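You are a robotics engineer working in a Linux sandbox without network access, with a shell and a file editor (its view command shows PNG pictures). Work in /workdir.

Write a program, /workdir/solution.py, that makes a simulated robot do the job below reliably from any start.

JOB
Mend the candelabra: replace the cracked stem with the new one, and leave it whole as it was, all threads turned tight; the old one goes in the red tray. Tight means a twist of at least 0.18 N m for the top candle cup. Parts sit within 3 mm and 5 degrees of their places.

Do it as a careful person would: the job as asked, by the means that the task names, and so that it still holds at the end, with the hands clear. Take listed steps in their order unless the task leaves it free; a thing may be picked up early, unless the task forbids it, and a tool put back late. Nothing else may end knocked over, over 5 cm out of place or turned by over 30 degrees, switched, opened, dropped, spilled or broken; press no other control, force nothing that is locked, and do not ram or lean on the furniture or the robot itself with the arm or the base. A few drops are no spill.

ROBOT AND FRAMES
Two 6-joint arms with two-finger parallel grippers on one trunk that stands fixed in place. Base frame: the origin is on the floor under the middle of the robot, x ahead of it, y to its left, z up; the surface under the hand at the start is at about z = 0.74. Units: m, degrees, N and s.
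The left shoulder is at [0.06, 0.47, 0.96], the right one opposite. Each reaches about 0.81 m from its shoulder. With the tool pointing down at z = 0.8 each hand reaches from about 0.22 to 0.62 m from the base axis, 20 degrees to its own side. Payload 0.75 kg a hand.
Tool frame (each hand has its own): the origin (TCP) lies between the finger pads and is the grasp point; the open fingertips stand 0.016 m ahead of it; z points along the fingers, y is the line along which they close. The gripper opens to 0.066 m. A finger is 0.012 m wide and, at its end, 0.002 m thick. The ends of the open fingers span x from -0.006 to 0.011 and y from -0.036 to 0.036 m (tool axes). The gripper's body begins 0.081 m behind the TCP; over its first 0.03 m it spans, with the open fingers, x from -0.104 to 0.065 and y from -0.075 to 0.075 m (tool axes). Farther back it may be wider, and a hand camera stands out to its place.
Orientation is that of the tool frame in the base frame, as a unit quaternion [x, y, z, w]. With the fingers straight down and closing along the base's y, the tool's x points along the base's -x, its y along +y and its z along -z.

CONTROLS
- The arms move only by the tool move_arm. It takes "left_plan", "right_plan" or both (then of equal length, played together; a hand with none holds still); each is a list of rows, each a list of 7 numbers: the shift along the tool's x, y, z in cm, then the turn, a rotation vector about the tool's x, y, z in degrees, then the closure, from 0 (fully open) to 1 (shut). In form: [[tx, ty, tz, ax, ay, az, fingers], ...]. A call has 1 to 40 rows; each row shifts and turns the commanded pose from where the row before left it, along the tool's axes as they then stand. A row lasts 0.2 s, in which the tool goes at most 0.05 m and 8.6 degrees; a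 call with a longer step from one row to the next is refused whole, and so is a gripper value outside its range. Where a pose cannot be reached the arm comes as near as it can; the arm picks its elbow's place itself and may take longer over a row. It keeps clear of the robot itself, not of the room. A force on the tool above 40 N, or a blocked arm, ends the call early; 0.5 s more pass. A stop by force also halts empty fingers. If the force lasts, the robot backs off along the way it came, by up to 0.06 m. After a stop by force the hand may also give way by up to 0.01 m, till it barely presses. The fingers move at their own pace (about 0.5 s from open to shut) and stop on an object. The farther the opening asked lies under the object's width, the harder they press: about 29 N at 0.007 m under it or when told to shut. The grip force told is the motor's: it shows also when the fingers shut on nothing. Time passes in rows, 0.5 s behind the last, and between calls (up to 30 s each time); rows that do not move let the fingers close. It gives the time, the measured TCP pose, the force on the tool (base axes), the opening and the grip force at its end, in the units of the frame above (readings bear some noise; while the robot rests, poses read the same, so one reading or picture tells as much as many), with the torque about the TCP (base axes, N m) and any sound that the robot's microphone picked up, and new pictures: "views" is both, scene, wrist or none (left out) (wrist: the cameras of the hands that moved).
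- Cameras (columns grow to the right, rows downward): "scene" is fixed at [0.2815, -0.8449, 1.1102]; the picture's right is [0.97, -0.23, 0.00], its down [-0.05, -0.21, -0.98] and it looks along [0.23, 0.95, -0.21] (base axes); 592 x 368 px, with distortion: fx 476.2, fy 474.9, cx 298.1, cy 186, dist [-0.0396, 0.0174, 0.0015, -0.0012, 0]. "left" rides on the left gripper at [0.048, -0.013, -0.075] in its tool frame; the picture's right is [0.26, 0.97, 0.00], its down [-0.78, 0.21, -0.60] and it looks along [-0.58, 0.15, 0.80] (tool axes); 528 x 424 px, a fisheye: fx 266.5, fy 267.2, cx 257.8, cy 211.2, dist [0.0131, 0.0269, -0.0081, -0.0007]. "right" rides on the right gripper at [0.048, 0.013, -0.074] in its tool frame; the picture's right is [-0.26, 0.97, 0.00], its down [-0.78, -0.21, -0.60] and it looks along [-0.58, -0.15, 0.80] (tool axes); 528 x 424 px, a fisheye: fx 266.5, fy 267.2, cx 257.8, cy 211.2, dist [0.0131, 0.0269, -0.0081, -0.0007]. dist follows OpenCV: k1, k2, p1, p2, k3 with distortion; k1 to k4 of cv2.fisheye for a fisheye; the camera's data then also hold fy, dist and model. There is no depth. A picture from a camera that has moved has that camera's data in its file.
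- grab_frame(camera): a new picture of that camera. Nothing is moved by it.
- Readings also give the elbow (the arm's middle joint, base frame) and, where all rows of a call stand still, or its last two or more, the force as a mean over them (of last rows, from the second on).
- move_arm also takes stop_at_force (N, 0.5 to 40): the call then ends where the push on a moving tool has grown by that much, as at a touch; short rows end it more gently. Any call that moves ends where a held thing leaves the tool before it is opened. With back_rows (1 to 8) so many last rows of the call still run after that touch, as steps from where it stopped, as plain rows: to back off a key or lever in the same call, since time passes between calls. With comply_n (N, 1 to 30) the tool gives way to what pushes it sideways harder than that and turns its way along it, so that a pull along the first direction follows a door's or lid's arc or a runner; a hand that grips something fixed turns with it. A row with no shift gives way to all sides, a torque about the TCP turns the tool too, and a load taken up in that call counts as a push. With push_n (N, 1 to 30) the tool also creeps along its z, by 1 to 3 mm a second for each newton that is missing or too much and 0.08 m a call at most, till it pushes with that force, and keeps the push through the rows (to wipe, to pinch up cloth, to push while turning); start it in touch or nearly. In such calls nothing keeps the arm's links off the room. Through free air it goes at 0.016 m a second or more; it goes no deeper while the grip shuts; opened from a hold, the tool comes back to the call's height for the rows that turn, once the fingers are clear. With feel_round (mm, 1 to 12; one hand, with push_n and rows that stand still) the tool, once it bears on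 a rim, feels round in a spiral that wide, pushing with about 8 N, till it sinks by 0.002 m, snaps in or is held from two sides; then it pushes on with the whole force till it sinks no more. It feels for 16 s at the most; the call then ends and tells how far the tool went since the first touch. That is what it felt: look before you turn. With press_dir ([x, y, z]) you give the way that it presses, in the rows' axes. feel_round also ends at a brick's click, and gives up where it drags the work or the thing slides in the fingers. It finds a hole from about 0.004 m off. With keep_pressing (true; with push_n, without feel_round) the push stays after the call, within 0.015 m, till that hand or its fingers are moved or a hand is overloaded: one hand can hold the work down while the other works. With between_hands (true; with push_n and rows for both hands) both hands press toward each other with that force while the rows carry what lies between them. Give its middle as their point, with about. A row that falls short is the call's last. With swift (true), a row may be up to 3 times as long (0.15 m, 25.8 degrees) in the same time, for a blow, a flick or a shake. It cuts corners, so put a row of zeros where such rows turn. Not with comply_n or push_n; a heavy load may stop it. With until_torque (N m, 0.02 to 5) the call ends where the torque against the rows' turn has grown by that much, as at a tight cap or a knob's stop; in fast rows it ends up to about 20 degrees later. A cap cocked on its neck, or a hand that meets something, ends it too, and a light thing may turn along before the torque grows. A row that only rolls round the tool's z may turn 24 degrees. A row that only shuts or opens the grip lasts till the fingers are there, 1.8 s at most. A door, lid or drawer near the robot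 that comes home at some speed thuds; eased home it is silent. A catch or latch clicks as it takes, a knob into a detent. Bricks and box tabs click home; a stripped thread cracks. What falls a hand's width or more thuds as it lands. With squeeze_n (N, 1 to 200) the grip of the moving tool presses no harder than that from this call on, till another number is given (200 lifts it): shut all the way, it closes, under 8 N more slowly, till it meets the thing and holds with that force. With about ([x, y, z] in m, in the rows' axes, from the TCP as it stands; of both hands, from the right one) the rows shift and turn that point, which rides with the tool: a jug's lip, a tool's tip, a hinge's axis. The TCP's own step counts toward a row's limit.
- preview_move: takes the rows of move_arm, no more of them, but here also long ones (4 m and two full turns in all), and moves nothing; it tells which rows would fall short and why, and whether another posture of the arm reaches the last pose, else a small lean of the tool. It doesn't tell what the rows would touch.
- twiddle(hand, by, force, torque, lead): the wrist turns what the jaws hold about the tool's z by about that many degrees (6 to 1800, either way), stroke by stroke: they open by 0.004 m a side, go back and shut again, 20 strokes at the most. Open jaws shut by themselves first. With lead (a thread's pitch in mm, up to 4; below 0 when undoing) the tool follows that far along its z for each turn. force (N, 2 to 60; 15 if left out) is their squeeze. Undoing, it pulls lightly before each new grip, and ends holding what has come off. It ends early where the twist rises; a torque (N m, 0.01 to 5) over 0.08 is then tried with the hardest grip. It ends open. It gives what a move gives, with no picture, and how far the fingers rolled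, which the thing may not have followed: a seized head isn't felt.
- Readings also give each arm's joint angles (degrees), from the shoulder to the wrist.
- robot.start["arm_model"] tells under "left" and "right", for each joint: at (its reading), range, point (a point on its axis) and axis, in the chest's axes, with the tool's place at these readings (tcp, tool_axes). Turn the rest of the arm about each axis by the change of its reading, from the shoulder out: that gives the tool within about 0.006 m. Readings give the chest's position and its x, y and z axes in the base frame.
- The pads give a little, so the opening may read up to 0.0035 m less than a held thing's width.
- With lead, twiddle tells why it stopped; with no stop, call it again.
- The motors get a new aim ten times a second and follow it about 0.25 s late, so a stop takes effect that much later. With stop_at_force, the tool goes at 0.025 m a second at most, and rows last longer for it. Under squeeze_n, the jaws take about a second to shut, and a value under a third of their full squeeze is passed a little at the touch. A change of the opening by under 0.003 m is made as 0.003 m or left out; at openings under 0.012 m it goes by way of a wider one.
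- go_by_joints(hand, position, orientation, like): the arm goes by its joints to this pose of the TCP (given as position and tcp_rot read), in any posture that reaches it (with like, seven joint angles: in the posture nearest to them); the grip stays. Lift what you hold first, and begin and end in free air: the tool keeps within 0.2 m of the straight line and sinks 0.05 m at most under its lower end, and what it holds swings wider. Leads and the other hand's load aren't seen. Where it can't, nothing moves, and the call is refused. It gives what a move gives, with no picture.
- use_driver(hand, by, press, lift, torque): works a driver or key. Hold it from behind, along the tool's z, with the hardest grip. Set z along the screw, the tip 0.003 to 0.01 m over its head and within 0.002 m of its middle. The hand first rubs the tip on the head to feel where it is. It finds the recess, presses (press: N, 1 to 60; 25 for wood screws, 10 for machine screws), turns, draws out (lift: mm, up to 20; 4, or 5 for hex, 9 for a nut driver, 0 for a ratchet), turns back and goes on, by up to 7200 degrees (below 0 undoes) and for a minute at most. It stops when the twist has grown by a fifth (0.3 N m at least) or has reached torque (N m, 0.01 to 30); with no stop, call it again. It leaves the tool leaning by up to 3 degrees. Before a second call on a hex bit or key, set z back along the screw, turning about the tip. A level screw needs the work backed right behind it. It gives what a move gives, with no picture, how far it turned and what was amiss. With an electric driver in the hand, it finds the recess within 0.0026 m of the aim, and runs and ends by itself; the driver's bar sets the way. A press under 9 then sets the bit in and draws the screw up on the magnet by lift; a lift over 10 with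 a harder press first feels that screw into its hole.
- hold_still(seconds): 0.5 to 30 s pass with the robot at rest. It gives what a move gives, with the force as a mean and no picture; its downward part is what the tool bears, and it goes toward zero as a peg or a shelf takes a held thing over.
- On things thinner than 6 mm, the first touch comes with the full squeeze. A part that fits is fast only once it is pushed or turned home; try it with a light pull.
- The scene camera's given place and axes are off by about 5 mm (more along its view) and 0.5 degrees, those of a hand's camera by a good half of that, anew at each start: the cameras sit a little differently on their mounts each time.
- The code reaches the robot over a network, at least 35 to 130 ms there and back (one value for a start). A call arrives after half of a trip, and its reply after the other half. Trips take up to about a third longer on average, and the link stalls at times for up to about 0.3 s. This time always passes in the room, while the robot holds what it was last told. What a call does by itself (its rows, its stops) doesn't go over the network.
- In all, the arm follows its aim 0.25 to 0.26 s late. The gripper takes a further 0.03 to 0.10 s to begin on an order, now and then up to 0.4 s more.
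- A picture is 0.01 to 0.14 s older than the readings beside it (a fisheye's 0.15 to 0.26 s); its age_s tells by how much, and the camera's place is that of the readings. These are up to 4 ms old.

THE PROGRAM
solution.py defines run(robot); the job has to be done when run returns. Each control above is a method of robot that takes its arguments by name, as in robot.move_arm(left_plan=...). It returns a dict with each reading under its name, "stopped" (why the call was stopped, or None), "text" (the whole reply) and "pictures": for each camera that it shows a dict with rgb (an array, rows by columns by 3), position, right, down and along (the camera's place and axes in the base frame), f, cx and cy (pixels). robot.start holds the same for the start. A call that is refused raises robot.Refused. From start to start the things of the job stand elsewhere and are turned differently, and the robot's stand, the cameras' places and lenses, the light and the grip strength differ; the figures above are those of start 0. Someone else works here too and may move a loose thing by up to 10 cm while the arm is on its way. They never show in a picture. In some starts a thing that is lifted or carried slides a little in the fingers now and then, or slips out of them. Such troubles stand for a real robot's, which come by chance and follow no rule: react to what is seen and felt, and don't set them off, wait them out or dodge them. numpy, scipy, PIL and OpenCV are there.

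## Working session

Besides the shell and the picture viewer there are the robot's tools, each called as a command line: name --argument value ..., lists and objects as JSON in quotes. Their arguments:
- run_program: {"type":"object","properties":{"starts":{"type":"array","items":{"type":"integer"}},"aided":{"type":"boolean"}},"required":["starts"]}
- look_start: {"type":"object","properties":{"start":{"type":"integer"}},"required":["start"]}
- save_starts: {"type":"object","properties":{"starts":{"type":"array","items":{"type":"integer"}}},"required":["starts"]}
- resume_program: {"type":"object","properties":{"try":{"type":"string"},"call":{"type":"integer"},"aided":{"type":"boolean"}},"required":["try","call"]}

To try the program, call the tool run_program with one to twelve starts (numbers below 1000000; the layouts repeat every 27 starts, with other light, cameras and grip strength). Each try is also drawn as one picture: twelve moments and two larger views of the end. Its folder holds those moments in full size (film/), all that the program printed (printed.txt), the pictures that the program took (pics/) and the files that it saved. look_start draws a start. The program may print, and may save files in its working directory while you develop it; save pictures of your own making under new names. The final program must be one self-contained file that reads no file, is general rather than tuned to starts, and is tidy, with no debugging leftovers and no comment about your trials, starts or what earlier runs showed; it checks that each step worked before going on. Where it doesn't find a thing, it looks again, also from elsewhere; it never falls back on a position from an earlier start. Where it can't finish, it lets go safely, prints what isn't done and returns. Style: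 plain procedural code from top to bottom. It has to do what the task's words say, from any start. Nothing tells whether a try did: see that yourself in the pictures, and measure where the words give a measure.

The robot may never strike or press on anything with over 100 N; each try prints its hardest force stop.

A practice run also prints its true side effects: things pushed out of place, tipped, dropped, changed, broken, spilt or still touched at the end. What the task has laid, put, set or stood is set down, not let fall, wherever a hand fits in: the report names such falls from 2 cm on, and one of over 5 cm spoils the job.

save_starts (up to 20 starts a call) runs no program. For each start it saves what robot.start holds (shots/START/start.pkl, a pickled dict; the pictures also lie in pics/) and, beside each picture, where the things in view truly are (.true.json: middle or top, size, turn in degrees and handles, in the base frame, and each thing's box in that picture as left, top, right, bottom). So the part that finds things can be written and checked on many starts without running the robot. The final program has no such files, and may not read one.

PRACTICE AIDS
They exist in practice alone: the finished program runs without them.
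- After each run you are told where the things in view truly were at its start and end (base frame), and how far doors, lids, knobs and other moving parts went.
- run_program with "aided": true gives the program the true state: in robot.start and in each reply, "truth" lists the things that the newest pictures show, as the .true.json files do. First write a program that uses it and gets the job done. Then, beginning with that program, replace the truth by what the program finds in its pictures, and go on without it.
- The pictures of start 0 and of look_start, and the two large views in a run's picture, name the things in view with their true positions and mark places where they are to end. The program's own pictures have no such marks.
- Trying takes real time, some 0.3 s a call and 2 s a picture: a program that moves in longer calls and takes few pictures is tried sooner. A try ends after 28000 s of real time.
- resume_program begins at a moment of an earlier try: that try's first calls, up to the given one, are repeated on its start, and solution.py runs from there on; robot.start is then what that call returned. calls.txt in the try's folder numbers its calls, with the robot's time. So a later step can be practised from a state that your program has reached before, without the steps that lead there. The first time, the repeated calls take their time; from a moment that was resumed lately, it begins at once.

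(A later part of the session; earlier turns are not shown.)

```bash
cd /workdir && cat src/a_arm.py
```

```text
from contextlib import suppress
from itertools import product
from types import SimpleNamespace as Record

import cv2
import numpy as np
from scipy.ndimage import distance_transform_edt
from scipy.optimize import least_squares
from scipy.spatial import ConvexHull
from scipy.spatial.transform import Rotation


class GiveUp(Exception):
    """The job cannot be finished."""


class Setback(Exception):
    """A step went wrong and may be tried again."""


class FellShort(Setback):
    """An arm could not take a pose on its way."""


# ---------------------------------------------------------------- geometry

UP = np.array([0.0, 0.0, 1.0])
FLAT = np.array([1.0, 1.0, 0.0])
UPRIGHT = np.eye(3)
MM = 0.001
DEG = np.pi / 180


def norm(v):
    return np.linalg.norm(v, axis=-1)


def unit(v):
    return v / (norm(v)[..., None] + 1e-12)


def rot_x(a):
    return np.array([[1, 0, 0], [0, np.cos(a), -np.sin(a)], [0, np.sin(a), np.cos(a)]])


def rot_y(a):
    return np.array([[np.cos(a), 0, np.sin(a)], [0, 1, 0], [-np.sin(a), 0, np.cos(a)]])


def rot_z(a):
    return np.array([[np.cos(a), -np.sin(a), 0], [np.sin(a), np.cos(a), 0], [0, 0, 1]])


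def turned(vector):
    return Rotation.from_rotvec(vector).as_matrix()


def turn_of(rot):
    return Rotation.from_matrix(rot).as_rotvec()


def heading(angle):
    return np.array([np.cos(angle), np.sin(angle), 0.0])


def bearing(v):
    return np.arctan2(v[1], v[0])


def wrapped(angle, period=2 * np.pi):
    return (angle + period / 2) % period - period / 2


def at_height(pos, z):
    return np.array([pos[0], pos[1], z])


# ---------------------------------------------------------------- kinematics

UPPER_ARM = np.array([0.0596, 0.0, 0.30])
FOREARM = 0.30
HAND = 0.1997
WRIST_NEAREST, WRIST_FARTHEST = 0.13, 0.584
JOINTS = [0, 1, 3, 4, 5, 6]
JOINT_SIGNS = {"left": np.array([-1, 1, 1, -1, 1, -1]), "right": np.ones(6)}


def chain(arm, q):
    """TCP pose at joint angles q, and a point on and the direction of each joint axis."""
    upper = rot_z(q[0]) @ rot_y(q[1])
    elbow = arm.shoulder + upper @ UPPER_ARM
    fore = upper @ rot_y(q[2] - np.pi / 2) @ rot_x(q[3])
    wrist = elbow + FOREARM * fore[:, 0]
    hand = fore @ rot_y(q[4]) @ rot_x(q[5])
    points = np.array([arm.shoulder, arm.shoulder, elbow, wrist, wrist, wrist])
    axes = np.array([UP, upper[:, 1], upper[:, 1], fore[:, 0], fore[:, 1], hand[:, 0]])
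    return wrist + HAND * hand[:, 0], hand @ rot_y(np.pi / 2), points, axes


def joints_near(arm, pos, rot, seed, damping=0.008, rounds=3):
    """Joint angles near the seed for a TCP pose, by damped least squares."""
    q = seed.copy()
    weight = np.array([1, 1, 1, 0.12, 0.12, 0.12])
    for _ in range(rounds):
        tcp, axes_now, points, axes = chain(arm, q)
        slope = np.hstack([np.cross(axes, tcp - points), axes]) * weight
        miss = np.r_[pos - tcp, turn_of(rot @ axes_now.T)] * weight
        q += np.linalg.solve(slope @ slope.T + damping ** 2 * np.eye(6), slope @ miss + damping ** 2 * (seed - q))
    return q


def joints_for(arm, pos, rot):
    """Elbow-up joint angles for a TCP pose."""
    wrist = pos - HAND * rot[:, 2] - arm.shoulder
    span, upper, bend = norm(wrist), norm(UPPER_ARM), np.arctan2(UPPER_ARM[0], UPPER_ARM[2])
    at_shoulder = np.arccos(np.clip((upper ** 2 + span ** 2 - FOREARM ** 2) / (2 * upper * span), -1, 1))
    at_elbow = np.arccos(np.clip((upper ** 2 + FOREARM ** 2 - span ** 2) / (2 * upper * FOREARM), -1, 1))
    shoulder = np.pi / 2 - bend - np.arcsin(wrist[2] / span) - at_shoulder
    elbow = np.pi + bend - at_elbow
    rest = (rot_z(bearing(wrist)) @ rot_y(shoulder + elbow - np.pi / 2)).T @ rot @ rot_y(-np.pi / 2)
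    usual = 0.4 * arm.posture[3]
    twist = usual + wrapped(np.arctan2(rest[1, 0], -rest[2, 0]) - usual, np.pi)
    rest = rot_x(twist).T @ rest
    return np.array([bearing(wrist), shoulder, elbow, twist,
                     np.arctan2(-rest[2, 0], rest[0, 0]), np.arctan2(-rest[1, 2], rest[1, 1])])


def facing(arm, pos, pitch, roll=0.0):
    """Tool axes that point away from the shoulder and pitch below level."""
    return rot_z(bearing(pos - arm.shoulder)) @ rot_y(np.pi / 2 + pitch) @ rot_z(roll)


def in_reach(arm, pos, rot):
    """Whether the arm can take a TCP pose with its joints well within their ranges."""
    q, wrist = joints_for(arm, pos, rot), pos - HAND * rot[:, 2] - arm.shoulder
    wrist_fits = abs(q[3]) < min(70 * DEG, 15 * DEG + 3 * abs(q[4])) and q[4] < 115 * DEG and abs(q[5]) < 165 * DEG
    return wrist_fits and wrist @ unit((pos - arm.shoulder) * FLAT) >= WRIST_NEAREST and norm(wrist) <= WRIST_FARTHEST


def pose_for(arm, place, rot, point=np.zeros(3)):
    """The TCP pose that puts a point of the tool frame at a place, leaning the tool if the reach demands it."""
    outward = unit((place - arm.shoulder) * FLAT)
    for lean in sorted(np.linspace(-60, 60, 601) * DEG, key=abs):
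        leant = turned(lean * np.cross(outward, UP)) @ rot
        wrist = place - leant @ (point + HAND * UP) - arm.shoulder
        if wrist @ outward >= WRIST_NEAREST and norm(wrist) <= WRIST_FARTHEST:
            return place - leant @ point, leant
    raise GiveUp("a place is out of the %s arm's reach" % arm.name)


# ---------------------------------------------------------------- moving

OPENING = 0.066
TRAVEL_HEIGHT = 1.0
GENTLE, BRISK = 6 * MM, 35 * MM  # the way gone in a row
SAG = 1.55 * DEG  # of a joint, for each metre of lever
STIFFNESS = np.array([43, 265, 227, 78, 37, 10.4])  # of the joints, in N m for each radian


def read_pose(reply, name):
    return np.array(reply[name + "_position"]), Rotation.from_quat(reply[name + "_tcp_rot"]).as_matrix()


def new_arm(robot, name):
    """What is known of one arm; the joint offsets and the camera's mount are calibrated later."""
    start, picture = robot.start, robot.start["pictures"][name]
    pos, rot = read_pose(start, name)
    camera = Rotation.from_matrix(np.column_stack([picture[k] for k in ("right", "down", "along")])).as_matrix()
    arm = Record(robot=robot, name=name, offset=np.zeros(6), closure=0.0, held=None,
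                 shoulder=np.add(start["arm_model"][name]["point"][1], start["chest position"]),
                 eye=rot.T @ (picture["position"] - pos), eye_rot=rot.T @ camera)
    take_readings(arm, start)
    reset_aim(arm)
    return arm


def take_readings(arm, reply):
    """Update the joint readings and the corrected TCP pose of an arm."""
    coarse = np.array(reply[arm.name + "_joint angles"])[JOINTS] * JOINT_SIGNS[arm.name] * DEG
    arm.q = joints_near(arm, *read_pose(reply, arm.name), coarse, damping=0.15, rounds=1)
    arm.pos, arm.rot = chain(arm, arm.q + arm.offset)[:2]
    arm.gap = reply[arm.name + "_finger_gap"]
    arm.force = np.array(reply.get(arm.name + "_mean force", reply[arm.name + "_force"]))
    arm.torque = np.array(reply[arm.name + "_torque"])


def reset_aim(arm):
    """Rows count from the commanded pose; make that known by commanding the pose that just holds the arm where it is."""
    arm.posture, arm.trim = arm.q + arm.offset, np.zeros((2, 6))
    arm.aim = arm.q + friction_lead(arm, arm.posture, np.zeros(6))
    pos, rot = chain(arm, arm.aim)[:2]
    like = np.insert(arm.aim * JOINT_SIGNS[arm.name] / DEG, 2, 0)
    with suppress(arm.robot.Refused):
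        take_readings(arm, arm.robot.go_by_joints(hand=arm.name, position=pos.tolist(), like=like.tolist(),
                                                  orientation=Rotation.from_matrix(rot).as_quat().tolist()))


def rows_between(arm, before, aim):
    """The rows that take the commanded pose from one set of joint aims to the next."""
    (pos, rot), (new_pos, new_rot) = chain(arm, before)[:2], chain(arm, aim)[:2]
    row = np.r_[100 * rot.T @ (new_pos - pos), turn_of(rot.T @ new_rot) / DEG, arm.closure].round(5)
    if norm(row[:3]) > 4.9 or norm(row[3:6]) > (23.5 if np.array_equal(before[:5], aim[:5]) else 8.5):
        return rows_between(arm, before, (before + aim) / 2) + rows_between(arm, (before + aim) / 2, aim)
    return [row.tolist()]


def send(arm, aims, **options):
    """Play joint aims with move_arm, and make sure that the arm got through with what it holds.

    Returns whether a torque limit among the options ended the move.
    """
    rows = [row for before, aim in zip([arm.aim, *aims], aims) for row in rows_between(arm, before, aim)]
    for first in range(0, len(rows), 40):
        reply = arm.robot.move_arm(**{arm.name + "_plan": rows[first:first + 40]}, **options)
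        arm.aim = aims[-1]
        take_readings(arm, reply)
        stop, short = reply["stopped"] or "", "out of reach" in reply["text"]
        if stop or short:
            reset_aim(arm)
            break
    if arm.held and (arm.gap < 0.6 * arm.held.width or ("left the tool" in stop and not arm.held.mounted)):
        lost, arm.held = arm.held, None
        raise Setback("the %s slipped out" % lost.name)
    if arm.held and arm.gap < arm.held.gap - 3 * MM:
        arm.held.gap = arm.gap
        raise Setback("the %s slid in the fingers" % arm.held.name)
    if short:
        raise FellShort("the %s arm fell short" % arm.name)
    if stop and "torque" not in stop and "left the tool" not in stop:
        raise Setback("the %s arm was %s" % (arm.name, stop))
    return "torque" in stop


def friction_lead(arm, q, way):
    """How far each joint's aim must be ahead to move it the given way (+1, -1, or 0 to rest)."""
    tcp, _, points, axes = chain(arm, q)
    elbow, wrist, tip = (np.array([points[2], points[3], tcp]) - arm.shoulder) @ heading(q[0])
    lever = 0.75 * wrist + 0.25 * tip
    band = np.array([0.14, 1.7 * lever + 0.5 * elbow, 0.24 + 0.9 * (lever - elbow), 0.08, 0.05 + 1.7 * abs(tip - wrist), 0.1]) * DEG
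    sag = np.cross(axes, tcp - points) @ UP * SAG
    return sag + way * band + (1 + way) / 2 * arm.trim[0] + (1 - way) / 2 * arm.trim[1]


def follow(arm, *paths, learn=True):
    """Follow lists of true joint angles in one go, leading each joint by its friction, then let the joints rest."""
    aims = []
    for path in paths:
        moves = np.ptp(path, axis=0) > 0.04 * DEG
        for before, q in zip(path, path[1:]):
            way = np.sign(q - before) * moves
            aims.append(q - arm.offset + friction_lead(arm, q, way))
    aims += [aims[-1], path[-1] - arm.offset + friction_lead(arm, path[-1], 0 * way)]
    if min(path[0][4], path[-1][4]) < 10 * DEG and max(path[0][4], path[-1][4]) > -10 * DEG and len(path) > 3:
        aims += aims[-1:] * 4  # the hand sways for a while after the wrist has passed through straight
    arm.posture = path[-1]
    send(arm, aims)
    if learn:
        miss = np.clip(path[-1] - posture_now(arm), -0.6 * DEG, 0.6 * DEG)
        arm.trim = np.clip(arm.trim + miss * moves * (0.35 + 0.25 * np.array([way, -way])), -1.5 * DEG, 1.5 * DEG)


def posture_now(arm):
    return joints_near(arm, arm.pos, arm.rot, arm.posture)


def tool_axes(arm):
    return chain(arm, arm.posture)[1]


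def path_between(arm, first, start, start_rot, pos, rot, step):
    """Joint angles, from first on, that take the TCP from one pose to another, at most step apart."""
    sweep = wrapped(bearing(pos - arm.shoulder) - bearing(start - arm.shoulder))
    turn = norm(turn_of(rot @ start_rot.T))
    last = joints_for(arm, pos, rot)
    if turn < 5 * DEG and max(abs(first[4]), abs(last[4])) < 45 * DEG and abs(first[3]) < 25 * DEG:
        last = joints_near(arm, pos, rot, np.r_[last[:3], first[3], last[4], first[5]])
    count = int(max(norm(pos - start) / step, turn / (6 * DEG), abs(last - first).max() / (7 * DEG))) + 1
    path = [first]
    for share in np.arange(1, count + 1) / count:
        seed = first + share * (last - first)
        between = (1 - share) * (start - arm.shoulder) + share * rot_z(-sweep) @ (pos - arm.shoulder)
        axes = rot_z(share * sweep) @ start_rot
        axes = turned(share * turn_of(rot @ (rot_z(sweep) @ start_rot).T)) @ axes if turn < 5 * DEG else chain(arm, seed)[1]
        path.append(joints_near(arm, arm.shoulder + rot_z(share * sweep) @ between, axes, seed))
    return path


def glide_through(arm, legs, learn=True):
    """Move the TCP through poses without a stop; a leg is a position, tool axes and the longest step on the way there."""
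    paths, first, start = [], posture_now(arm), (arm.pos, tool_axes(arm))
    for leg in legs:
        paths.append(path_between(arm, first, *start, *leg))
        first, start = paths[-1][-1], leg[:2]
    follow(arm, *paths, learn=learn)


def glide(arm, pos, rot, step=BRISK, learn=True, tries=3):
    """Move the TCP to a pose."""
    try:
        glide_through(arm, [(pos, rot, step)], learn)
    except FellShort:
        if tries > 1:
            glide(arm, pos, rot, step, learn, tries - 1)
        elif norm(pos - arm.pos) > 25 * MM:
            raise


def nudge(arm, shift, learn=True):
    """Shift the TCP a little with the three big joints; the wrist helps only where the arm is almost stretched."""
    first = posture_now(arm)
    share = np.array([1, 1, 1, 0, 0.5 * (first[2] < 55 * DEG), 0])
    tcp, _, points, axes = chain(arm, first)
    slope = np.cross(axes, tcp - points) * share[:, None]
    change = share * np.linalg.solve(slope @ slope.T + 1e-4 * np.eye(6), slope @ shift)
    first = np.where(share, first, arm.posture)
    follow(arm, [first, first + change], learn=learn)


def settle(arm, pos, within, height_within=2 * MM, tries=5):
    """Nudge the TCP until it reads close enough to pos."""
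    for _ in range(tries):
        miss = pos - arm.pos
        if norm(miss * FLAT) < within and abs(miss[2]) < height_within:
            return
        nudge(arm, miss)


def give(arm, force):
    """How far the joints' aims must be shifted for the hand to pull straight up with a force."""
    tcp, _, points, axes = chain(arm, arm.posture)
    return force * (np.cross(axes, tcp - points) @ UP) / STIFFNESS


def set_gap(arm, gap, squeeze=200):
    arm.closure = float(np.clip(1 - gap / OPENING, 0, 1))
    send(arm, [arm.aim], squeeze_n=squeeze)
```

```bash
cd /workdir && cat src/d_handle.py
```

```text
# ---------------------------------------------------------------- picking up and setting down

STAND_OFF = 60 * MM
OFF_ROD = ROD_HEIGHT + 15 * MM


def rise(arm):
    if arm.pos[2] < TRAVEL_HEIGHT - 10 * MM:
        glide(arm, *pose_for(arm, at_height(arm.pos, TRAVEL_HEIGHT), tool_axes(arm)))


def travel(arm, pos, rot):
    """Go up, over everything on the table, and down to a pose, drawing a held part off the rod first."""
    legs = []
    if arm.held and arm.held.mounted:
        legs.append((*lifted_pose(arm, OFF_ROD), GENTLE))
        arm.held.mounted = False
    if norm((pos - arm.pos) * FLAT) > 30 * MM or norm(turn_of(rot @ arm.rot.T)) > 30 * DEG:
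        if arm.pos[2] < TRAVEL_HEIGHT - 10 * MM:
            legs.append((*pose_for(arm, at_height(arm.pos, TRAVEL_HEIGHT), tool_axes(arm)), BRISK))
        if pos[2] < TRAVEL_HEIGHT - 10 * MM:
            legs.append((*pose_for(arm, at_height(pos, TRAVEL_HEIGHT), rot), BRISK))
    try:
        glide_through(arm, legs + [(pos, rot, 25 * MM)])
    except FellShort:
        rise(arm)
        glide(arm, *pose_for(arm, at_height(pos, TRAVEL_HEIGHT), rot))
        glide(arm, pos, rot, 25 * MM)


def sight(job, view, part, span, twist):
    """Locate a part that rests on the table or sits on the rod, and note where it is."""
    pos, rots, enough = part.pos, [turn @ part.rot for turn in turns(part, twist)], GOOD_FIT
    if part.mounted:
        pos = job.foot + part.seat * UP
    if part.mounted and part is job.cup:  # the pan under it has the clearer outline
        if not sight(job, view, job.pan, span, 15 * DEG):
            return False
        pos, span, enough = job.pan.pos + (part.seat - job.pan.seat + 4 * MM) * UP, 3 * MM, 0.4
    shape, lean = (part.shape + part.marks, 4 * DEG) if toppled(part) else (part.shape, 1 * DEG)
    fit = locate(view, shape, pos, rots, span, 6 * MM, lean, surroundings(job, part))
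    if fit.score < enough:
        return False
    part.pos = fit.pos
    if part.period or toppled(part):
        part.rot = fit.rot if toppled(part) else rot_z(bearing(fit.rot[:, 0]))
    if part.mounted and part is not job.cup:
        job.foot = at_height(part.pos, np.clip(part.pos[2] - part.seat, TABLE - 4 * MM, TABLE + 4 * MM))
    return True


def grip_pose(arm, part, pitch, back=0.0):
    """The TCP pose for gripping an upright part where it is, or some way back along the fingers."""
    askew = wrapped(bearing(part.pos - arm.shoulder) - bearing(part.rot[:, 0]), np.pi)
    place = part.pos + part.height * UP
    return pose_for(arm, place, facing(arm, place, pitch, askew * (part.shape is ARMS)), part.pad + back * UP)


def reach_for(job, arm, part, pitch):
    """Bring the open fingers round an upright part."""
    if part.mounted:
        part.pos = job.foot + part.seat * UP
    job.touched, part.spot, arm.closure = part, part.height * UP, 0.0
    travel(arm, *grip_pose(arm, part, pitch, STAND_OFF))
    if not sight(job, look(arm), part, 14 * MM, 45 * DEG):
        raise Setback("the %s is not where it was" % part.name)
    glide(arm, *grip_pose(arm, part, pitch, 0.6 * STAND_OFF), step=0.01)
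    glide(arm, *grip_pose(arm, part, pitch, 1 * MM), step=0.008)
    centre_on(job, arm, part, 1.5 * MM)


def centre_on(job, arm, part, height_within):
    if not sight(job, look(arm), part, 7 * MM, 5 * DEG):
        raise Setback("the %s is not between the fingers" % part.name)
    settle(arm, part.pos + part.rot @ part.spot - arm.rot @ part.pad, 1.2 * MM, height_within, tries=3)


def close_on(arm, part, squeeze=200):
    if part.faced is None:
        part.faced = bearing(part.rot[:, 0])
    arm.held = None
    set_gap(arm, 0, squeeze)
    if abs(arm.gap - part.width) > 5 * MM:
        raise Setback("the fingers did not close on the %s" % part.name)
    arm.held, part.gap = part, arm.gap
    spot, rot = (part.pos + part.rot @ part.spot - arm.pos) @ arm.rot * (1, 0, 1), arm.rot.T @ part.rot
    part.hold = Record(pos=spot - rot @ part.spot, rot=rot)


def held_pose(arm):
    return arm.pos + arm.rot @ arm.held.hold.pos, arm.rot @ arm.held.hold.rot


def check_hold(job, arm, view):
    """Measure how the held part sits in the fingers, even if it has slid or tilted. Returns whether it was made out."""
    part, (pos, rot), others = arm.held, held_pose(arm), surroundings(job, arm.held)
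    rots = [rot @ turn for turn in turns(part, 10 * DEG)]
    fit = locate(view, part.shape, pos, rots, 5 * MM, 5 * MM, 0.05 * DEG, others)
    if fit.score < 0.65:
        slid = locate(view, part.shape, pos - 12 * MM * UP, rots, 9 * MM, 16 * MM, 0.05 * DEG, others)
        fit = slid if slid.score > fit.score + 0.05 else fit
    if fit.score < 0.65:
        middle = fit.pos + part.height * rot[:, 2]
        rots = [turned(angle * DEG * arm.rot[:, 1]) @ rot for angle in range(-30, 31, 6)]
        tilted = best_fit(locate(view, part.shape, middle - part.height * rot[:, 2], [rot], 6 * MM, 6 * MM, 3 * DEG, others)
                          for rot in rots)
        fit = tilted if tilted.score > fit.score + 0.1 else fit
    if fit.score >= GOOD_FIT:
        part.hold = Record(pos=(fit.pos - view.tcp) @ view.tool, rot=view.tool.T @ fit.rot)
    return fit.score >= GOOD_FIT


def carrying(part, axis):
    """How to put down a part whose axis lies so in the tool frame.

    Gives the hand's pitch, the part's remaining tilt, and how many more grips it takes if the part has to be laid on its side.
    """
    lowest = (22 if part.shape is STEM else 36) * DEG
    for regrips, tilt in enumerate((0, -PLUMB, PLUMB)):
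        wanted = SLANTED + wrapped(np.arctan2(-axis[2], -axis[0]) + tilt - SLANTED, np.pi if part.reversible else 2 * np.pi)
        pitch = np.clip(wanted, lowest, 92 * DEG)
        if abs(wanted - pitch) < 11 * DEG:
            return Record(pitch=pitch, tilt=abs(wanted - pitch), regrips=regrips)
    return Record(pitch=STEEP, tilt=0.0, regrips=4)


def carry_pose(arm, pos):
    """The TCP pose that has the held part resting at pos, upright if it can be."""
    part, hold = arm.held, arm.held.hold
    rot = facing(arm, pos, carrying(part, hold.rot[:, 2]).pitch)
    return pose_for(arm, pos + depth_of(part.shape, rot @ hold.rot) * UP, rot, hold.pos)


def open_on(arm):
    """Open the fingers round the held part, and note where it is left."""
    part, (pos, rot) = arm.held, held_pose(arm)
    part.pos, part.rot = part.pos if part.mounted else at_height(pos, TABLE), rot_z(bearing(rot[:, 0]))
    arm.held = None
    set_gap(arm, part.width + 16 * MM)


def let_go(arm):
    open_on(arm)
    glide(arm, *pose_for(arm, arm.pos - 45 * MM * arm.rot[:, 2], tool_axes(arm)), step=0.012)


def lifted_pose(arm, height):
    """The TCP pose that has the held part raised until its bottom is at a height above the table."""
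    return pose_for(arm, at_height(held_pose(arm)[0], TABLE + height), tool_axes(arm), arm.held.hold.pos)


def take(job, arm, part, pitch):
    """Grip an upright part, and ease it off the table if it stands there."""
    reach_for(job, arm, part, pitch)
    close_on(arm, part)
    if not part.mounted:
        glide(arm, *lifted_pose(arm, 30 * MM), GENTLE)


def set_down(job, arm, place):
    """Put the held part down at a place."""
    travel(arm, *carry_pose(arm, place + 45 * MM * UP))
    check_hold(job, arm, look(arm))
    lower_to(arm, place, 0.015)
    let_go(arm)


def lower_to(arm, place, step):
    glide(arm, *carry_pose(arm, place + 10 * MM * UP), step=step)
    glide(arm, *carry_pose(arm, place - 2 * MM * UP), step=0.003, learn=False)


def swivel(arm, angle, sink=0.0):
    """Turn the held part about its own upright axis."""
    middle, path = held_pose(arm)[0], [posture_now(arm)]
    for share in np.linspace(0, 1, int(abs(angle) / (6 * DEG)) + 2)[1:]:
        turn = rot_z(share * angle)
        path.append(joints_near(arm, middle + turn @ (arm.pos - middle) - share * sink * UP, turn @ arm.rot, path[-1]))
    follow(arm, path, learn=False)


def turn_on_rod(job, part, direction):
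    """With the open fingers round a part, turn it on the rod until it faces in a direction."""
    close_on(job.left, part)
    swivel(job.left, wrapped(direction - bearing(part.rot[:, 0]), part.period))
    open_on(job.left)


# ---------------------------------------------------------------- parts that are in the way or have toppled

def handholds(part):
    """Spots at which a part can be gripped, each with a line for the fingers to close along, in its own frame."""
    if part.shape is not ARMS:
        return [(part.height * UP, heading(angle * DEG)) for angle in range(0, 360, 15)]
    if toppled(part):
        return [(np.array([x, 0, 36]) * MM, heading(angle * DEG)) for x in (-76, 76) for angle in (0, 180)]
    return [(part.height * UP, heading(angle * DEG)) for angle in (90, 270)]


def best_grip(job, part, arms, like=None):
    """The grip on a loose part that has the most room and rights it soonest; if tool axes are given, one like them."""
    leans = (0, -18, 18, -28, 28, -38, 38) if toppled(part) else (-18,) if part.shape is ARMS else (-18, -28, -38)
    opening, grips = min(OPENING, part.width + 20 * MM), []
    for arm, (spot, line), lean in product(arms, handholds(part), leans):
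        across = part.rot @ line
        down = unit(across[2] * across - UP)
        rot = np.column_stack([np.cross(across, down), across, down]) @ rot_y(lean * DEG)
        way_in = [part.pos + part.rot @ spot - rot @ (part.pad + back * UP) for back in (0, STAND_OFF)]
        if abs(across[2]) > 0.6 or not all(in_reach(arm, pos, rot) for pos in way_in):
            continue
        if in_reach(arm, *pose_for(arm, at_height(way_in[1], TRAVEL_HEIGHT), rot)):
            after = carrying(part, part.rot[:, 2] @ rot)
            usual = facing(arm, part.pos, STEEP) if like is None else like
            effort = (6 * after.regrips + 15 * after.tilt + 4 * abs(across[2]) + 3 * (arm is job.right)
                      + norm(turn_of(rot @ usual.T)) * (1 if like is None else 8))
            grips.append(Record(arm=arm, spot=spot, rot=rot, opening=opening, effort=effort * MM,
                                balls=np.vstack([hand_balls(arm, pos, rot, opening) for pos in way_in])))
    if not grips:
        raise GiveUp("the %s is out of reach" % part.name)
    return grips[np.argmin(crowding(job, [grip.balls for grip in grips], part) + [grip.effort for grip in grips])]


def approach_pose(part, grip, back):
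    return pose_for(grip.arm, part.pos + part.rot @ grip.spot, grip.rot, part.pad + back * UP)


def pick_up(job, part):
    """Take a loose part from whichever side there is room, with either hand. Returns the arm that holds it."""
    grip = best_grip(job, part, (job.left, job.right))
    arm, job.touched = grip.arm, part
    if arm is job.right:
        stand_back(job.left)
    arm.closure = 1 - grip.opening / OPENING
    travel(arm, *approach_pose(part, grip, STAND_OFF))
    view = look(arm)
    if toppled(part):
        support = at_height(middle_of(part), part.pos[2] - depth_of(part.shape, part.rot))
        note_pose(job, part, lying_near(job.views + [view], part, support, surroundings(job, part)))
    if part.mounted or not sight(job, view, part, 14 * MM, 10 * DEG):
        raise Setback("the %s is not where it was" % part.name)
    grip = best_grip(job, part, [arm], grip.rot)
    part.spot = grip.spot
    travel(arm, *approach_pose(part, grip, 0.8 * STAND_OFF))
    glide(arm, *approach_pose(part, grip, 1 * MM), step=0.008)
    centre_on(job, arm, part, 1.5 * MM)
    close_on(arm, part)
    glide(arm, *approach_pose(part, grip, STAND_OFF), GENTLE)
    return arm


def free_spot(job, arm, near):
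    """A spot near a place where there is room to put down the held part, within the left hand's reach."""
    part, hold, spots, balls = arm.held, arm.held.hold, [], []
    radius = norm((GRID - job.left.shoulder) * FLAT)
    usable = (job.room > 0.035) & (radius > 0.27) & (radius < 0.61) & (GRID[..., 0] > DECK_EDGE + 0.085)
    for spot in GRID[::3, ::3][usable[::3, ::3]]:
        rot = facing(arm, spot, carrying(part, hold.rot[:, 2]).pitch)
        pos = spot + depth_of(part.shape, rot @ hold.rot) * UP - rot @ hold.pos
        if in_reach(arm, pos, rot):
            discs = part_discs(part, spot + part.height * rot @ hold.rot[:, 2], rot @ hold.rot[:, 0])
            own = [(*at_height(middle, TABLE + size + 0.02), size + 0.02) for middle, size in discs]
            spots.append(spot)
            balls.append(np.vstack([own, hand_balls(arm, pos, rot, OPENING), hand_balls(arm, pos - 0.045 * rot[:, 2], rot, OPENING)]))
    if not spots:
        raise GiveUp("there is no room on the table")
    return spots[np.argmin(crowding(job, balls, part) + 0.03 * norm((np.array(spots) - near) * FLAT))]


def relocate(job, part):
    """Bring a loose part to its place or, if that takes more than one grip, a step nearer to that."""
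    upright = not toppled(part)
    arm = pick_up(job, part)
    if upright and arm is job.left:
        set_down(job, arm, part.place)
    else:
        set_down(job, arm, free_spot(job, arm, part.place))
        stand_back(arm)
        take_stock(job, part)


# ---------------------------------------------------------------- putting a part on the rod

def rod_tip(job, view, blockers):
    """Where a view shows the tip of the rod."""
    fit = locate(view, stack(job), job.foot, span=14 * MM, rise=6 * MM, lean=1 * DEG, blockers=blockers)
    if fit.score < GOOD_FIT:
        raise Setback("the candelabra is not where it was")
    return fit.pos + ROD_HEIGHT * fit.rot[:, 2]


def watch(job):
    """Bring the right hand's camera level with the tip of the rod."""
    arm = job.right
    way = (job.foot - arm.shoulder) * FLAT
    go_to_lookout(arm, min(norm(way) - 0.135, 0.75), bearing(way) / DEG, 0.935, 25)


def watched_offset(job):
    """From the held part's hole to the rod's tip, as the right camera sees it; and the direction across its view."""
    left, view = job.left, look(job.right)
    fingers, (pos, rot) = fingers_at(left.pos, left.rot, left.gap), held_pose(left)
    tip = rod_tip(job, view, fingers + placed(left.held.shape, pos, rot))
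    shift = tip - job.foot - ROD_HEIGHT * UP
    fit = locate(view, left.held.shape, pos + shift, [rot], 8 * MM, 6 * MM, 1 * DEG, placed(fingers, shift))
    return tip - fit.pos, unit(np.cross(UP, tip - view.pos))


def onto_rod(job, depth):
    """Bring the hole of the held part over the tip of the rod and at least depth far down on it."""
    arm = job.left
    hover = 13 * MM if arm.held.shape is STEM else 40 * MM
    travel(arm, *carry_pose(arm, job.foot + (ROD_HEIGHT + hover) * UP))
    view = look(arm)
    seen, after = check_hold(job, arm, view), carrying(arm.held, arm.held.hold.rot[:, 2])
    if not seen or after.regrips or after.tilt > 3 * DEG:
        raise Setback("the %s does not sit right in the fingers" % arm.held.name)
    tip = rod_tip(job, view, placed(arm.held.shape, *held_pose(arm)))
    own_across = unit(np.cross(UP, tip - view.pos))
    job.foot = tip - ROD_HEIGHT * UP
    watch(job)
    glide(arm, *carry_pose(arm, tip + 8 * MM * UP), step=0.01)
    for attempt in range(6):
        (offset, across), hole = watched_offset(job), held_pose(arm)[0]
        if attempt and offset[2] > depth:
            job.foot = tip - ROD_HEIGHT * UP
            return stand_back(job.right)
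        tip = hole + np.linalg.solve([own_across, across, UP], [own_across @ (tip - hole), across @ offset, offset[2]])
        if attempt:
            nudge(arm, 5 * MM * UP)
        settle(arm, tip + 3 * MM * UP - arm.rot @ arm.held.hold.pos, 0.6 * MM)
        nudge(arm, tip - (depth + 3.5 * MM) * UP - held_pose(arm)[0], learn=False)
    raise Setback("the %s does not go on the rod" % arm.held.name)


def slide_on(job):
    """Thread the held part on the rod and leave it on its seat."""
    arm, part = job.left, job.left.held
    onto_rod(job, 3 * MM)
    part.pos = seat = job.foot + part.seat * UP
    lower_to(arm, seat, GENTLE)
    part.mounted = True
    let_go(arm)
    if not sight(job, look(arm), part, 12 * MM, 10 * DEG) or abs(part.pos[2] - seat[2]) > 8 * MM:
        raise Setback("the %s is not on its seat" % part.name)


# ---------------------------------------------------------------- the thread

STROKE = 315 * DEG
PRESS = 13
# Twists in N m as the wrist reads them; about a quarter of that is its own friction.
SNUG, FIRM, TIGHT = 0.13, 0.27, 0.34


def roll_to(arm, angle, **options):
    """Turn the wrist alone."""
    turn = np.eye(6)[5] * (angle - arm.posture[5])
    count = int(abs(turn[5]) / (23 * DEG)) + 1
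    arm.posture = arm.posture + turn
    return send(arm, [arm.aim + turn * (k + 1) / count for k in range(count)], **options)


def grip_cup(job, roll, squeeze=200):
    roll_to(job.left, roll)
    centre_on(job, job.left, job.cup, 3.5 * MM)
    close_on(job.left, job.cup, squeeze)


def stroke(job, way, count, **options):
    """Turn the cup through one stroke of the wrist.

    The grip is so light that the candelabra is not rocked, and gets firmer once count strokes should have done.
    """
    grip_cup(job, -way * STROKE / 2, 5 if count < 8 else 8)
    return roll_to(job.left, way * STROKE / 2, **options)


def wrench(job, way, enough):
    """Turn the cup a little with the hardest grip, pressing the foot on the table. Returns the twists on the way."""
    arm = job.left
    grip_cup(job, -way * 28 * DEG)
    pressing = np.outer([0.4, 0.8, 1], give(arm, -PRESS))
    send(arm, arm.aim + pressing)
    twists = [0.0]
    for angle in range(-24, 33, 4):
        roll_to(arm, way * angle * DEG)
        twists.append(-way * arm.torque @ arm.rot[:, 2])
        if np.mean(twists[-2:]) > enough:
            break
    roll_to(arm, arm.posture[5] - way * twists[-1] / STIFFNESS[5])
    send(arm, arm.aim - pressing)
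    open_on(arm)
    return np.convolve(twists, [0.5, 0.5], "valid")


def comes_up(arm):
    """Try with a light pull whether the held cup is off its thread."""
    start, height = posture_now(arm), arm.pos[2]
    path = np.linspace(start, start + give(arm, 7), 4)
    follow(arm, path, learn=False)
    if arm.pos[2] > height + 2.5 * MM:
        return True
    follow(arm, path[::-1], learn=False)
    return False


def loosen(job, cup):
    """Undo the cup as far as its thread surely still holds it."""
    reach_for(job, job.left, cup, PLUMB)
    if not job.strokes and not any(wrench(job, -1, np.inf)[-1] < SNUG for _ in range(3)):
        raise Setback("the candle cup does not come loose")
    while job.strokes < 6:
        job.strokes += 1
        stroke(job, -1, job.strokes)
        open_on(job.left)
    roll_to(job.left, 0)


def unscrew(job):
    """Turn the loosened cup until it comes off, and lift it."""
    arm = job.left
    reach_for(job, arm, job.cup, PLUMB)
    for _ in range(5):
        job.strokes += 1
        stroke(job, -1, job.strokes)
        close_on(arm, job.cup)
        if comes_up(arm):
            job.cup.mounted = False
            glide(arm, *lifted_pose(arm, OFF_ROD + 10 * MM), GENTLE)
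            return roll_to(arm, 0)
        open_on(arm)
    raise Setback("the candle cup does not come off")


def start_thread(job):
    """Put the held cup on the rod and turn it until the thread has taken it."""
    arm = job.left
    for _ in range(3):
        onto_rod(job, 1.2 * MM)
        swivel(arm, -55 * DEG, 1 * MM)
        if not comes_up(arm):
            job.cup.mounted = True
            return let_go(arm)
    raise Setback("the thread does not take the candle cup")


def screw_home(job):
    """Run the cup down its thread and turn it tight."""
    arm, cup = job.left, job.cup
    reach_for(job, arm, cup, PLUMB)
    twist = 0.0
    for count in range(1, 15):
        if twist < SNUG:
            seated = stroke(job, 1, count, until_torque=0.07)
            open_on(arm)
            if not seated and count < 8:
                continue
        before, twist = twist, wrench(job, 1, TIGHT).max()
        if twist > TIGHT or min(before, twist) > FIRM:
            print("The candle cup is tight: the wrist read %.2f N m." % twist)
            return
    raise Setback("the candle cup does not get tight")
```

```bash
cd /workdir && cat src/e_job.py && cat dev/wrap.py
```

```text
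# ---------------------------------------------------------------- the job

def clear_the_way(job):
    """Bring the stem whose turn it is to the relay, and each other part that lies awkwardly to a better place."""
    for _ in range(12):
        plan_places(job)
        astray = [part for part in loose_parts(job) if part.astray]
        if not astray:
            return
        relocate(job, astray[-1])
    raise GiveUp("the parts cannot be laid out on the table")


def prepare(job, part):
    survey(job)
    plan_places(job)


def put_aside(job, part):
    arm = job.left
    take_stock(job)
    if not part.mounted:
        if middle_of(part)[2] > TABLE + 60 * MM:  # it has fallen and is caught in the candelabra
            relocate(job, part)
        return
    if part is job.branches:
        reach_for(job, arm, part, PLUMB)
        turn_on_rod(job, part, bearing(job.foot - arm.shoulder))
    if part is job.cup:
        unscrew(job)
    else:
        take(job, arm, part, part.pitch)
    set_down(job, arm, part.place)


def discard(job, stem):
    """Hand the cracked stem over to the right hand by way of the table, and stand it in the tray."""
    arm = job.right
    take_stock(job)
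    clear_the_way(job)
    if discarded(job):
        return
    if stem.mounted:
        take(job, job.left, stem, stem.pitch)
        set_down(job, job.left, job.relay)
    stand_back(job.left)
    take(job, arm, stem, SLANTED)
    floor = job.tray.pos + 4 * MM * UP
    travel(arm, *carry_pose(arm, floor + 70 * MM * UP))
    held = placed(STEM, *held_pose(arm))
    if locate(look(arm), TRAY, job.tray.pos, [job.tray.rot], 12 * MM, 6 * MM, blockers=held).score < 0.7:
        raise Setback("the tray is not where it was")
    set_down(job, arm, floor)
    if not sight(job, look(arm), stem, 12 * MM, 0):
        raise Setback("the %s is not in the tray" % stem.name)
    stand_back(arm)


def turn_back(job, part):
    """Turn a part that is not round back to how it faced at first."""
    def askew():
        return abs(wrapped(part.faced - bearing(part.rot[:, 0]), part.period)) > 2 * DEG
    if askew():
        reach_for(job, job.left, part, PLUMB)
    for _ in range(3):
        if askew():
            turn_on_rod(job, part, part.faced)
            centre_on(job, job.left, part, 3 * MM)


def mount(job, part):
    if part is job.new:
        take_stock(job)
    if not part.mounted:
        clear_the_way(job)
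        take(job, job.left, part, part.pitch)
        if part is job.cup:
            start_thread(job)
        else:
            slide_on(job)
    if part.period:
        turn_back(job, part)


def tighten(job, cup):
    mount(job, cup)
    screw_home(job)


def inspect(job, part):
    """Look with the right hand's camera whether every part is on its seat."""
    views = [overview(job)] + close_ups(job.right, job.foot)
    stand_back(job.right)
    whole = [locate(view, stack(job), job.foot, span=14 * MM, rise=6 * MM, lean=1 * DEG) for view in views]
    for part in job.parts[1:]:
        scores = [locate(view, part.shape, fit.pos + part.seat * fit.rot[:, 2], [fit.rot @ part.rot], 2 * MM, 2 * MM,
                         blockers=placed(stack(job, part), fit.pos, fit.rot)).score for view, fit in zip(views, whole)]
        if max(scores) < GOOD_FIT:
            raise GiveUp("the %s is not seen on its seat" % part.name)


def free_hands(job):
    """Put down what is held, open the fingers and take both hands away."""
    for arm in sorted((job.right, job.left), key=lambda arm: bool(arm.held)):
        if arm.held and not arm.held.mounted:
            if norm((held_pose(arm)[0] - job.foot) * FLAT) < 30 * MM:
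                glide(arm, *lifted_pose(arm, OFF_ROD + 30 * MM), GENTLE)
            set_down(job, arm, free_spot(job, arm, arm.pos))
        arm.held = None
        set_gap(arm, OPENING)
        stand_back(arm)


def persist(job, step, part):
    """Do a step; after a setback, free the hands, find out how things stand, and try again."""
    job.touched = part
    for attempt in range(8):
        try:
            if attempt:
                free_hands(job)
            if attempt and job.relay is not None:
                take_stock(job, job.touched)
            return step(job, part)
        except Setback as setback:
            print("Setback: %s." % setback)
    raise GiveUp("there were too many setbacks")


def run(robot):
    job = new_job(robot)
    above_stem = [job.collar, job.branches, job.ball, job.pan, job.cup]
    steps = [("find the %s", prepare, job.new), ("loosen the %s", loosen, job.cup)]
    steps += [("take off the %s", put_aside, part) for part in reversed(above_stem)]
    steps += [("put the %s in the tray", discard, job.old)]
    steps += [("put on the %s", mount, part) for part in [job.new] + above_stem]
    steps += [("tighten the %s", tighten, job.cup), ("check all parts up to the %s", inspect, job.cup)]
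    try:
        while steps:
            persist(job, *steps[0][1:])
            steps.pop(0)
        print("The candelabra is mended.")
    except (GiveUp, robot.Refused) as trouble:
        print("Stopped: %s. Not done: %s." % (trouble, ", ".join(words % part.name for words, _, part in steps)))
        for _ in range(3):
            try:
                return free_hands(job)
            except (GiveUp, Setback, robot.Refused) as trouble:
                print("While letting go: %s." % trouble)


# ======== dev wrapper: logging and replay
import sys as _sys, pickle as _pk, time as _time, traceback as _tb
import tempfile as _tf; _SPILL = _tf.TemporaryFile(dir='.')
class _Stop(BaseException): pass
class _Robot:
    def __init__(self, robot, replay=None, upto=0):
        self._r = robot; self.log = []; self.n = 0; self.truth = {}; self.upto = upto
        self.old = _pk.load(open('/workdir/runs/%s/log.pkl' % replay, 'rb')) if replay else None
        self.start = self.old[0][2] if replay else _pk.load(open('/workdir/runs/%s/log.pkl' % SNAP[0], 'rb'))[0][2] if SNAP else dict(robot.start)
        self.log.append(('start', {}, self.start)); self.last = self.start
        self.Refused = robot.Refused if robot else type('Refused', (Exception,), {})
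    def __getattr__(self, name):
        def call(**kw):
            if self.n < self.upto and self.n + 1 < len(self.old):
                nm, k, r = self.old[self.n + 1]
                if nm != name or [a for a in k if 'plan' in a] != [a for a in kw if 'plan' in a] or k.get('camera') != kw.get('camera'):
                    print('REPLAY MISMATCH at', self.n + 1, nm, name); raise _Stop()
            elif self._r is None: raise _Stop()
            else:
                r = dict(getattr(self._r, name)(**kw))
                for p in r.get('pictures', {}).values():
                    at = _SPILL.tell(); _SPILL.write(p['rgb'].tobytes()); _SPILL.flush()
                    p['rgb'] = np.asarray(np.memmap(_SPILL, p['rgb'].dtype, 'r', at, p['rgb'].shape)); _SPILL.seek(0, 2)
            self.n += 1; self.log.append((name, kw, r))
            if 'time_s' in r: self.last = r
            if r.get('truth') and name == 'grab_frame':
                ch = []
                for t in r['truth']:
                    o = self.truth.get(t['name']); self.truth[t['name']] = t
                    if o and 'centre' in t and 'yaw' in t and (o['centre'], o['yaw'], o.get('tilt')) != (t['centre'], t['yaw'], t.get('tilt')): ch.append('%s %d %d %d y%d t%d' % (t['name'].replace('new stem', 'new').split()[-1], *np.round(np.array(t['centre'])*1000), t['yaw'], t.get('tilt') or 0))
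                if ch: say('TRUTH', '; '.join(ch))
            extra = [l for l in r['text'].split('\n') if 'out of reach' in l or not l.startswith(('left', 'right', 'time_s', 'chest', 'taken'))]
            if r.get('stopped') or extra: say('!!', r.get('stopped'), extra)
            return r
        return call
def say(*a):
    print('[%d %.0fs]' % (_R.n, _R.last['time_s']), *a)
def mm(v): return (np.asarray(v)*1000).round(1)
def dg(v): return (np.asarray(v)/DEG).round(2)
def _hook(name, fn):
    if name not in globals(): return
    orig = globals()[name]
    def f(*a, **k):
        r = orig(*a, **k); fn(r, *a, **k); return r
    globals()[name] = f
_FITS = []
def _on_refine(r, v, shape, pos, rot, slack, blockers=(), *a, **k):
    if _sys._getframe(2).f_code.co_name == 'polished': return
    _FITS.append((_R.n, [(v.picture['rgb'], outline(v, placed(shape, r.pos, r.rot), blockers).pixels)]))
    say('  fit#%d' % (len(_FITS)-1), v.arm.name[0], '%s%d' % (shape[0].colour, len(shape)), mm(r.pos), 'tilt', dg(r.rot[:2, 2]).round(1), 'yaw %.0f sc %.2f sup %.2f n %d' % (bearing(r.rot[:, 0])/DEG, r.score, r.support, r.count))
_hook('refine', _on_refine)
_hook('follow', lambda r, arm, path, *a, **k: say('    mv', arm.name[0], len(path)-1, mm(arm.pos), 'err', mm(arm.pos-chain(arm, path[-1])[0]), 'q', dg(arm.q[3:]).round(0), 'F', arm.force.round(1), 'gap', mm(arm.gap)))
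_hook('reset_aim', lambda r, arm: say('ANCHOR', arm.name[0], _R.log[-1][0], 'moved', dg(arm.q + arm.offset - arm.posture)))
_hook('set_gap', lambda r, arm, gap, *a, **k: say('    gap', arm.name[0], mm(gap), '->', mm(arm.gap), mm(arm.pos)))
_hook('calibrate_joints', lambda r, arms, views, *a: say('calib', r, [dg(a.offset) for a in arms]))
def _on_send(r, arm, aims, **k):
    e = _R.log[-1][2]
    if 'aim' in e: arm.aim = e['aim']
    else: e['aim'] = arm.aim.copy()
_hook('send', _on_send)
_hook('roll_to', lambda r, arm, *a, **k: say('    roll', dg(arm.q[5]), 'lag', dg(arm.aim[5]-arm.q[5]), mm(arm.pos), 'F', arm.force.round(1), 'Tr %.2f' % -(arm.torque @ arm.rot[:, 2]), 'gap', mm(arm.gap)))
_hook('watched_offset', lambda r, job: say('OFFSET', job.left.held.name, mm(r[0]), 'across %.1f' % mm(r[0] @ r[1]), 'own', mm(job.foot + ROD_HEIGHT * UP - held_pose(job.left)[0])))
_hook('comes_up', lambda r, arm: say('COMES', r))
_hook('wrench', lambda r, *a: say('WRENCH', r.round(2)))
_hook('out_of_place', lambda r, j, v, t: r and say('MISSING', t.name))
_hook('plan_places', lambda r, job: say('PLAN foot', mm(job.foot)[:2], 'relay', mm(job.relay)[:2], [(p.name[:4], int(p.astray), mm(p.place)[:2].astype(int).tolist()) for p in job.parts if hasattr(p, 'place')]))
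_hook('note_pose', lambda r, job, p, fit: say('FOUND', p.name, mm(middle_of(p)).round(), 'axis', p.rot[:, 2].round(2), 'mounted', p.mounted, 'sc %.2f' % fit.score))
_hook('lying_near', lambda r, views, p, place, b: say('  LYING', p.name, mm(place).round(), '->', mm(r.pos + p.height * r.rot[:, 2]).round(), r.rot[:, 2].round(2), 'sc %.2f' % r.score))
_hook('best_grip', lambda g, job, p, *a: say('GRIP', p.name, g.arm.name, 'z', g.rot[:, 2].round(2), 'y', g.rot[:, 1].round(2), 'q', dg(joints_for(g.arm, p.pos + p.rot @ g.spot, g.rot)).round(), 'effort %.1f crowd %.1f' % (g.effort/MM, crowding(job, [g.balls], p)[0]/MM), {k: round(float(v), 2) for k, v in vars(carrying(p, p.rot[:, 2] @ g.rot)).items()}))
_hook('free_spot', lambda r, job, arm, near: say('SPOT', arm.name, mm(r)[:2], 'wanted', mm(near)[:2]))
_hook('best_place', lambda r, job, p, m: say('  margin %d' % mm(np.min(m, axis=0).max())))
_hook('check_hold', lambda r, job, arm, v: say('  HOLD', mm(arm.held.hold.pos), 'pitch %.1f side %.1f' % (np.arctan2(-arm.held.hold.rot[2, 2], -arm.held.hold.rot[0, 2])/DEG, arm.held.hold.rot[1, 2]/DEG)))
_SNAPS = {}; _K = [0]; _persist = persist; _BASE = [0]
def persist(job, step, *a):
    k = _K[0]; _K[0] += 1
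    if SNAP and k < SNAP[1]: return
    if SNAP and k == SNAP[1]:
        _BASE[0], old = _pk.load(open('/workdir/runs/%s/snaps.pkl' % SNAP[0], 'rb'))[k]; old = _pk.loads(old)
        for name, v in vars(old).items():
            if name in ('left', 'right'): v.robot = _R; vars(getattr(job, name)).update(vars(v))
            elif hasattr(v, 'mounted'): vars(getattr(job, name)).update({x: y for x, y in vars(v).items() if x in ('pos', 'rot', 'mounted', 'place', 'astray', 'faced') or not hasattr(getattr(job, name), x)})
            elif name == 'views':
                job.views = []
                for n, q, gap, pic in v:
                    w = as_view(getattr(job, n), pic); w.q, w.gap = q, gap; place_camera(w); job.views.append(w)
            elif name not in ('parts', 'touched'): setattr(job, name, v)
    views = getattr(job, 'views', []); job.views = [(v.arm.name, v.q, v.gap, v.picture) for v in views[:1]]
    job.left.robot = job.right.robot = None; _SNAPS[k] = (_BASE[0] + _R.n, _pk.dumps(job)); job.left.robot = job.right.robot = _R; job.views = views
    say('STEP', k, 'call', _SNAPS[k][0], step.__name__, [getattr(x, 'name', '') for x in a])
    if k == UNTIL: raise _Stop()
    return _persist(job, step, *a)
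_run = run
def run(robot, replay=()):
    global _R
    np.set_printoptions(suppress=True, precision=3, linewidth=220)
    _R = _Robot(robot, *replay); t0 = _time.time(); out = _sys.stdout
    if robot: _sys.stdout = open('out.txt', 'w', buffering=1)
    try: _run(_R)
    except _Stop: pass
    except Exception: out.write(_tb.format_exc()[-500:])
    finally:
        _sys.stdout = out
        if robot:
            _pk.dump(_R.log, open('log.pkl', 'wb')); _pk.dump(_SNAPS, open('snaps.pkl', 'wb')); open('snap.txt', 'w').write(' '.join(map(str, SNAP)))
            idx = {id(p['rgb']): (i, c) for i, e in enumerate(_R.log) for c, p in e[2].get('pictures', {}).items()}
            _pk.dump([(n, [(idx.get(id(im), im), px) for im, px in vs]) for n, vs in _FITS], open('fits.pkl', 'wb'))
            print(''.join([l for l in open('out.txt') if not l.startswith('[')][-3:])[-400:], 'real %.0f s cpu %.0f' % (_time.time()-t0, _time.process_time()))
```

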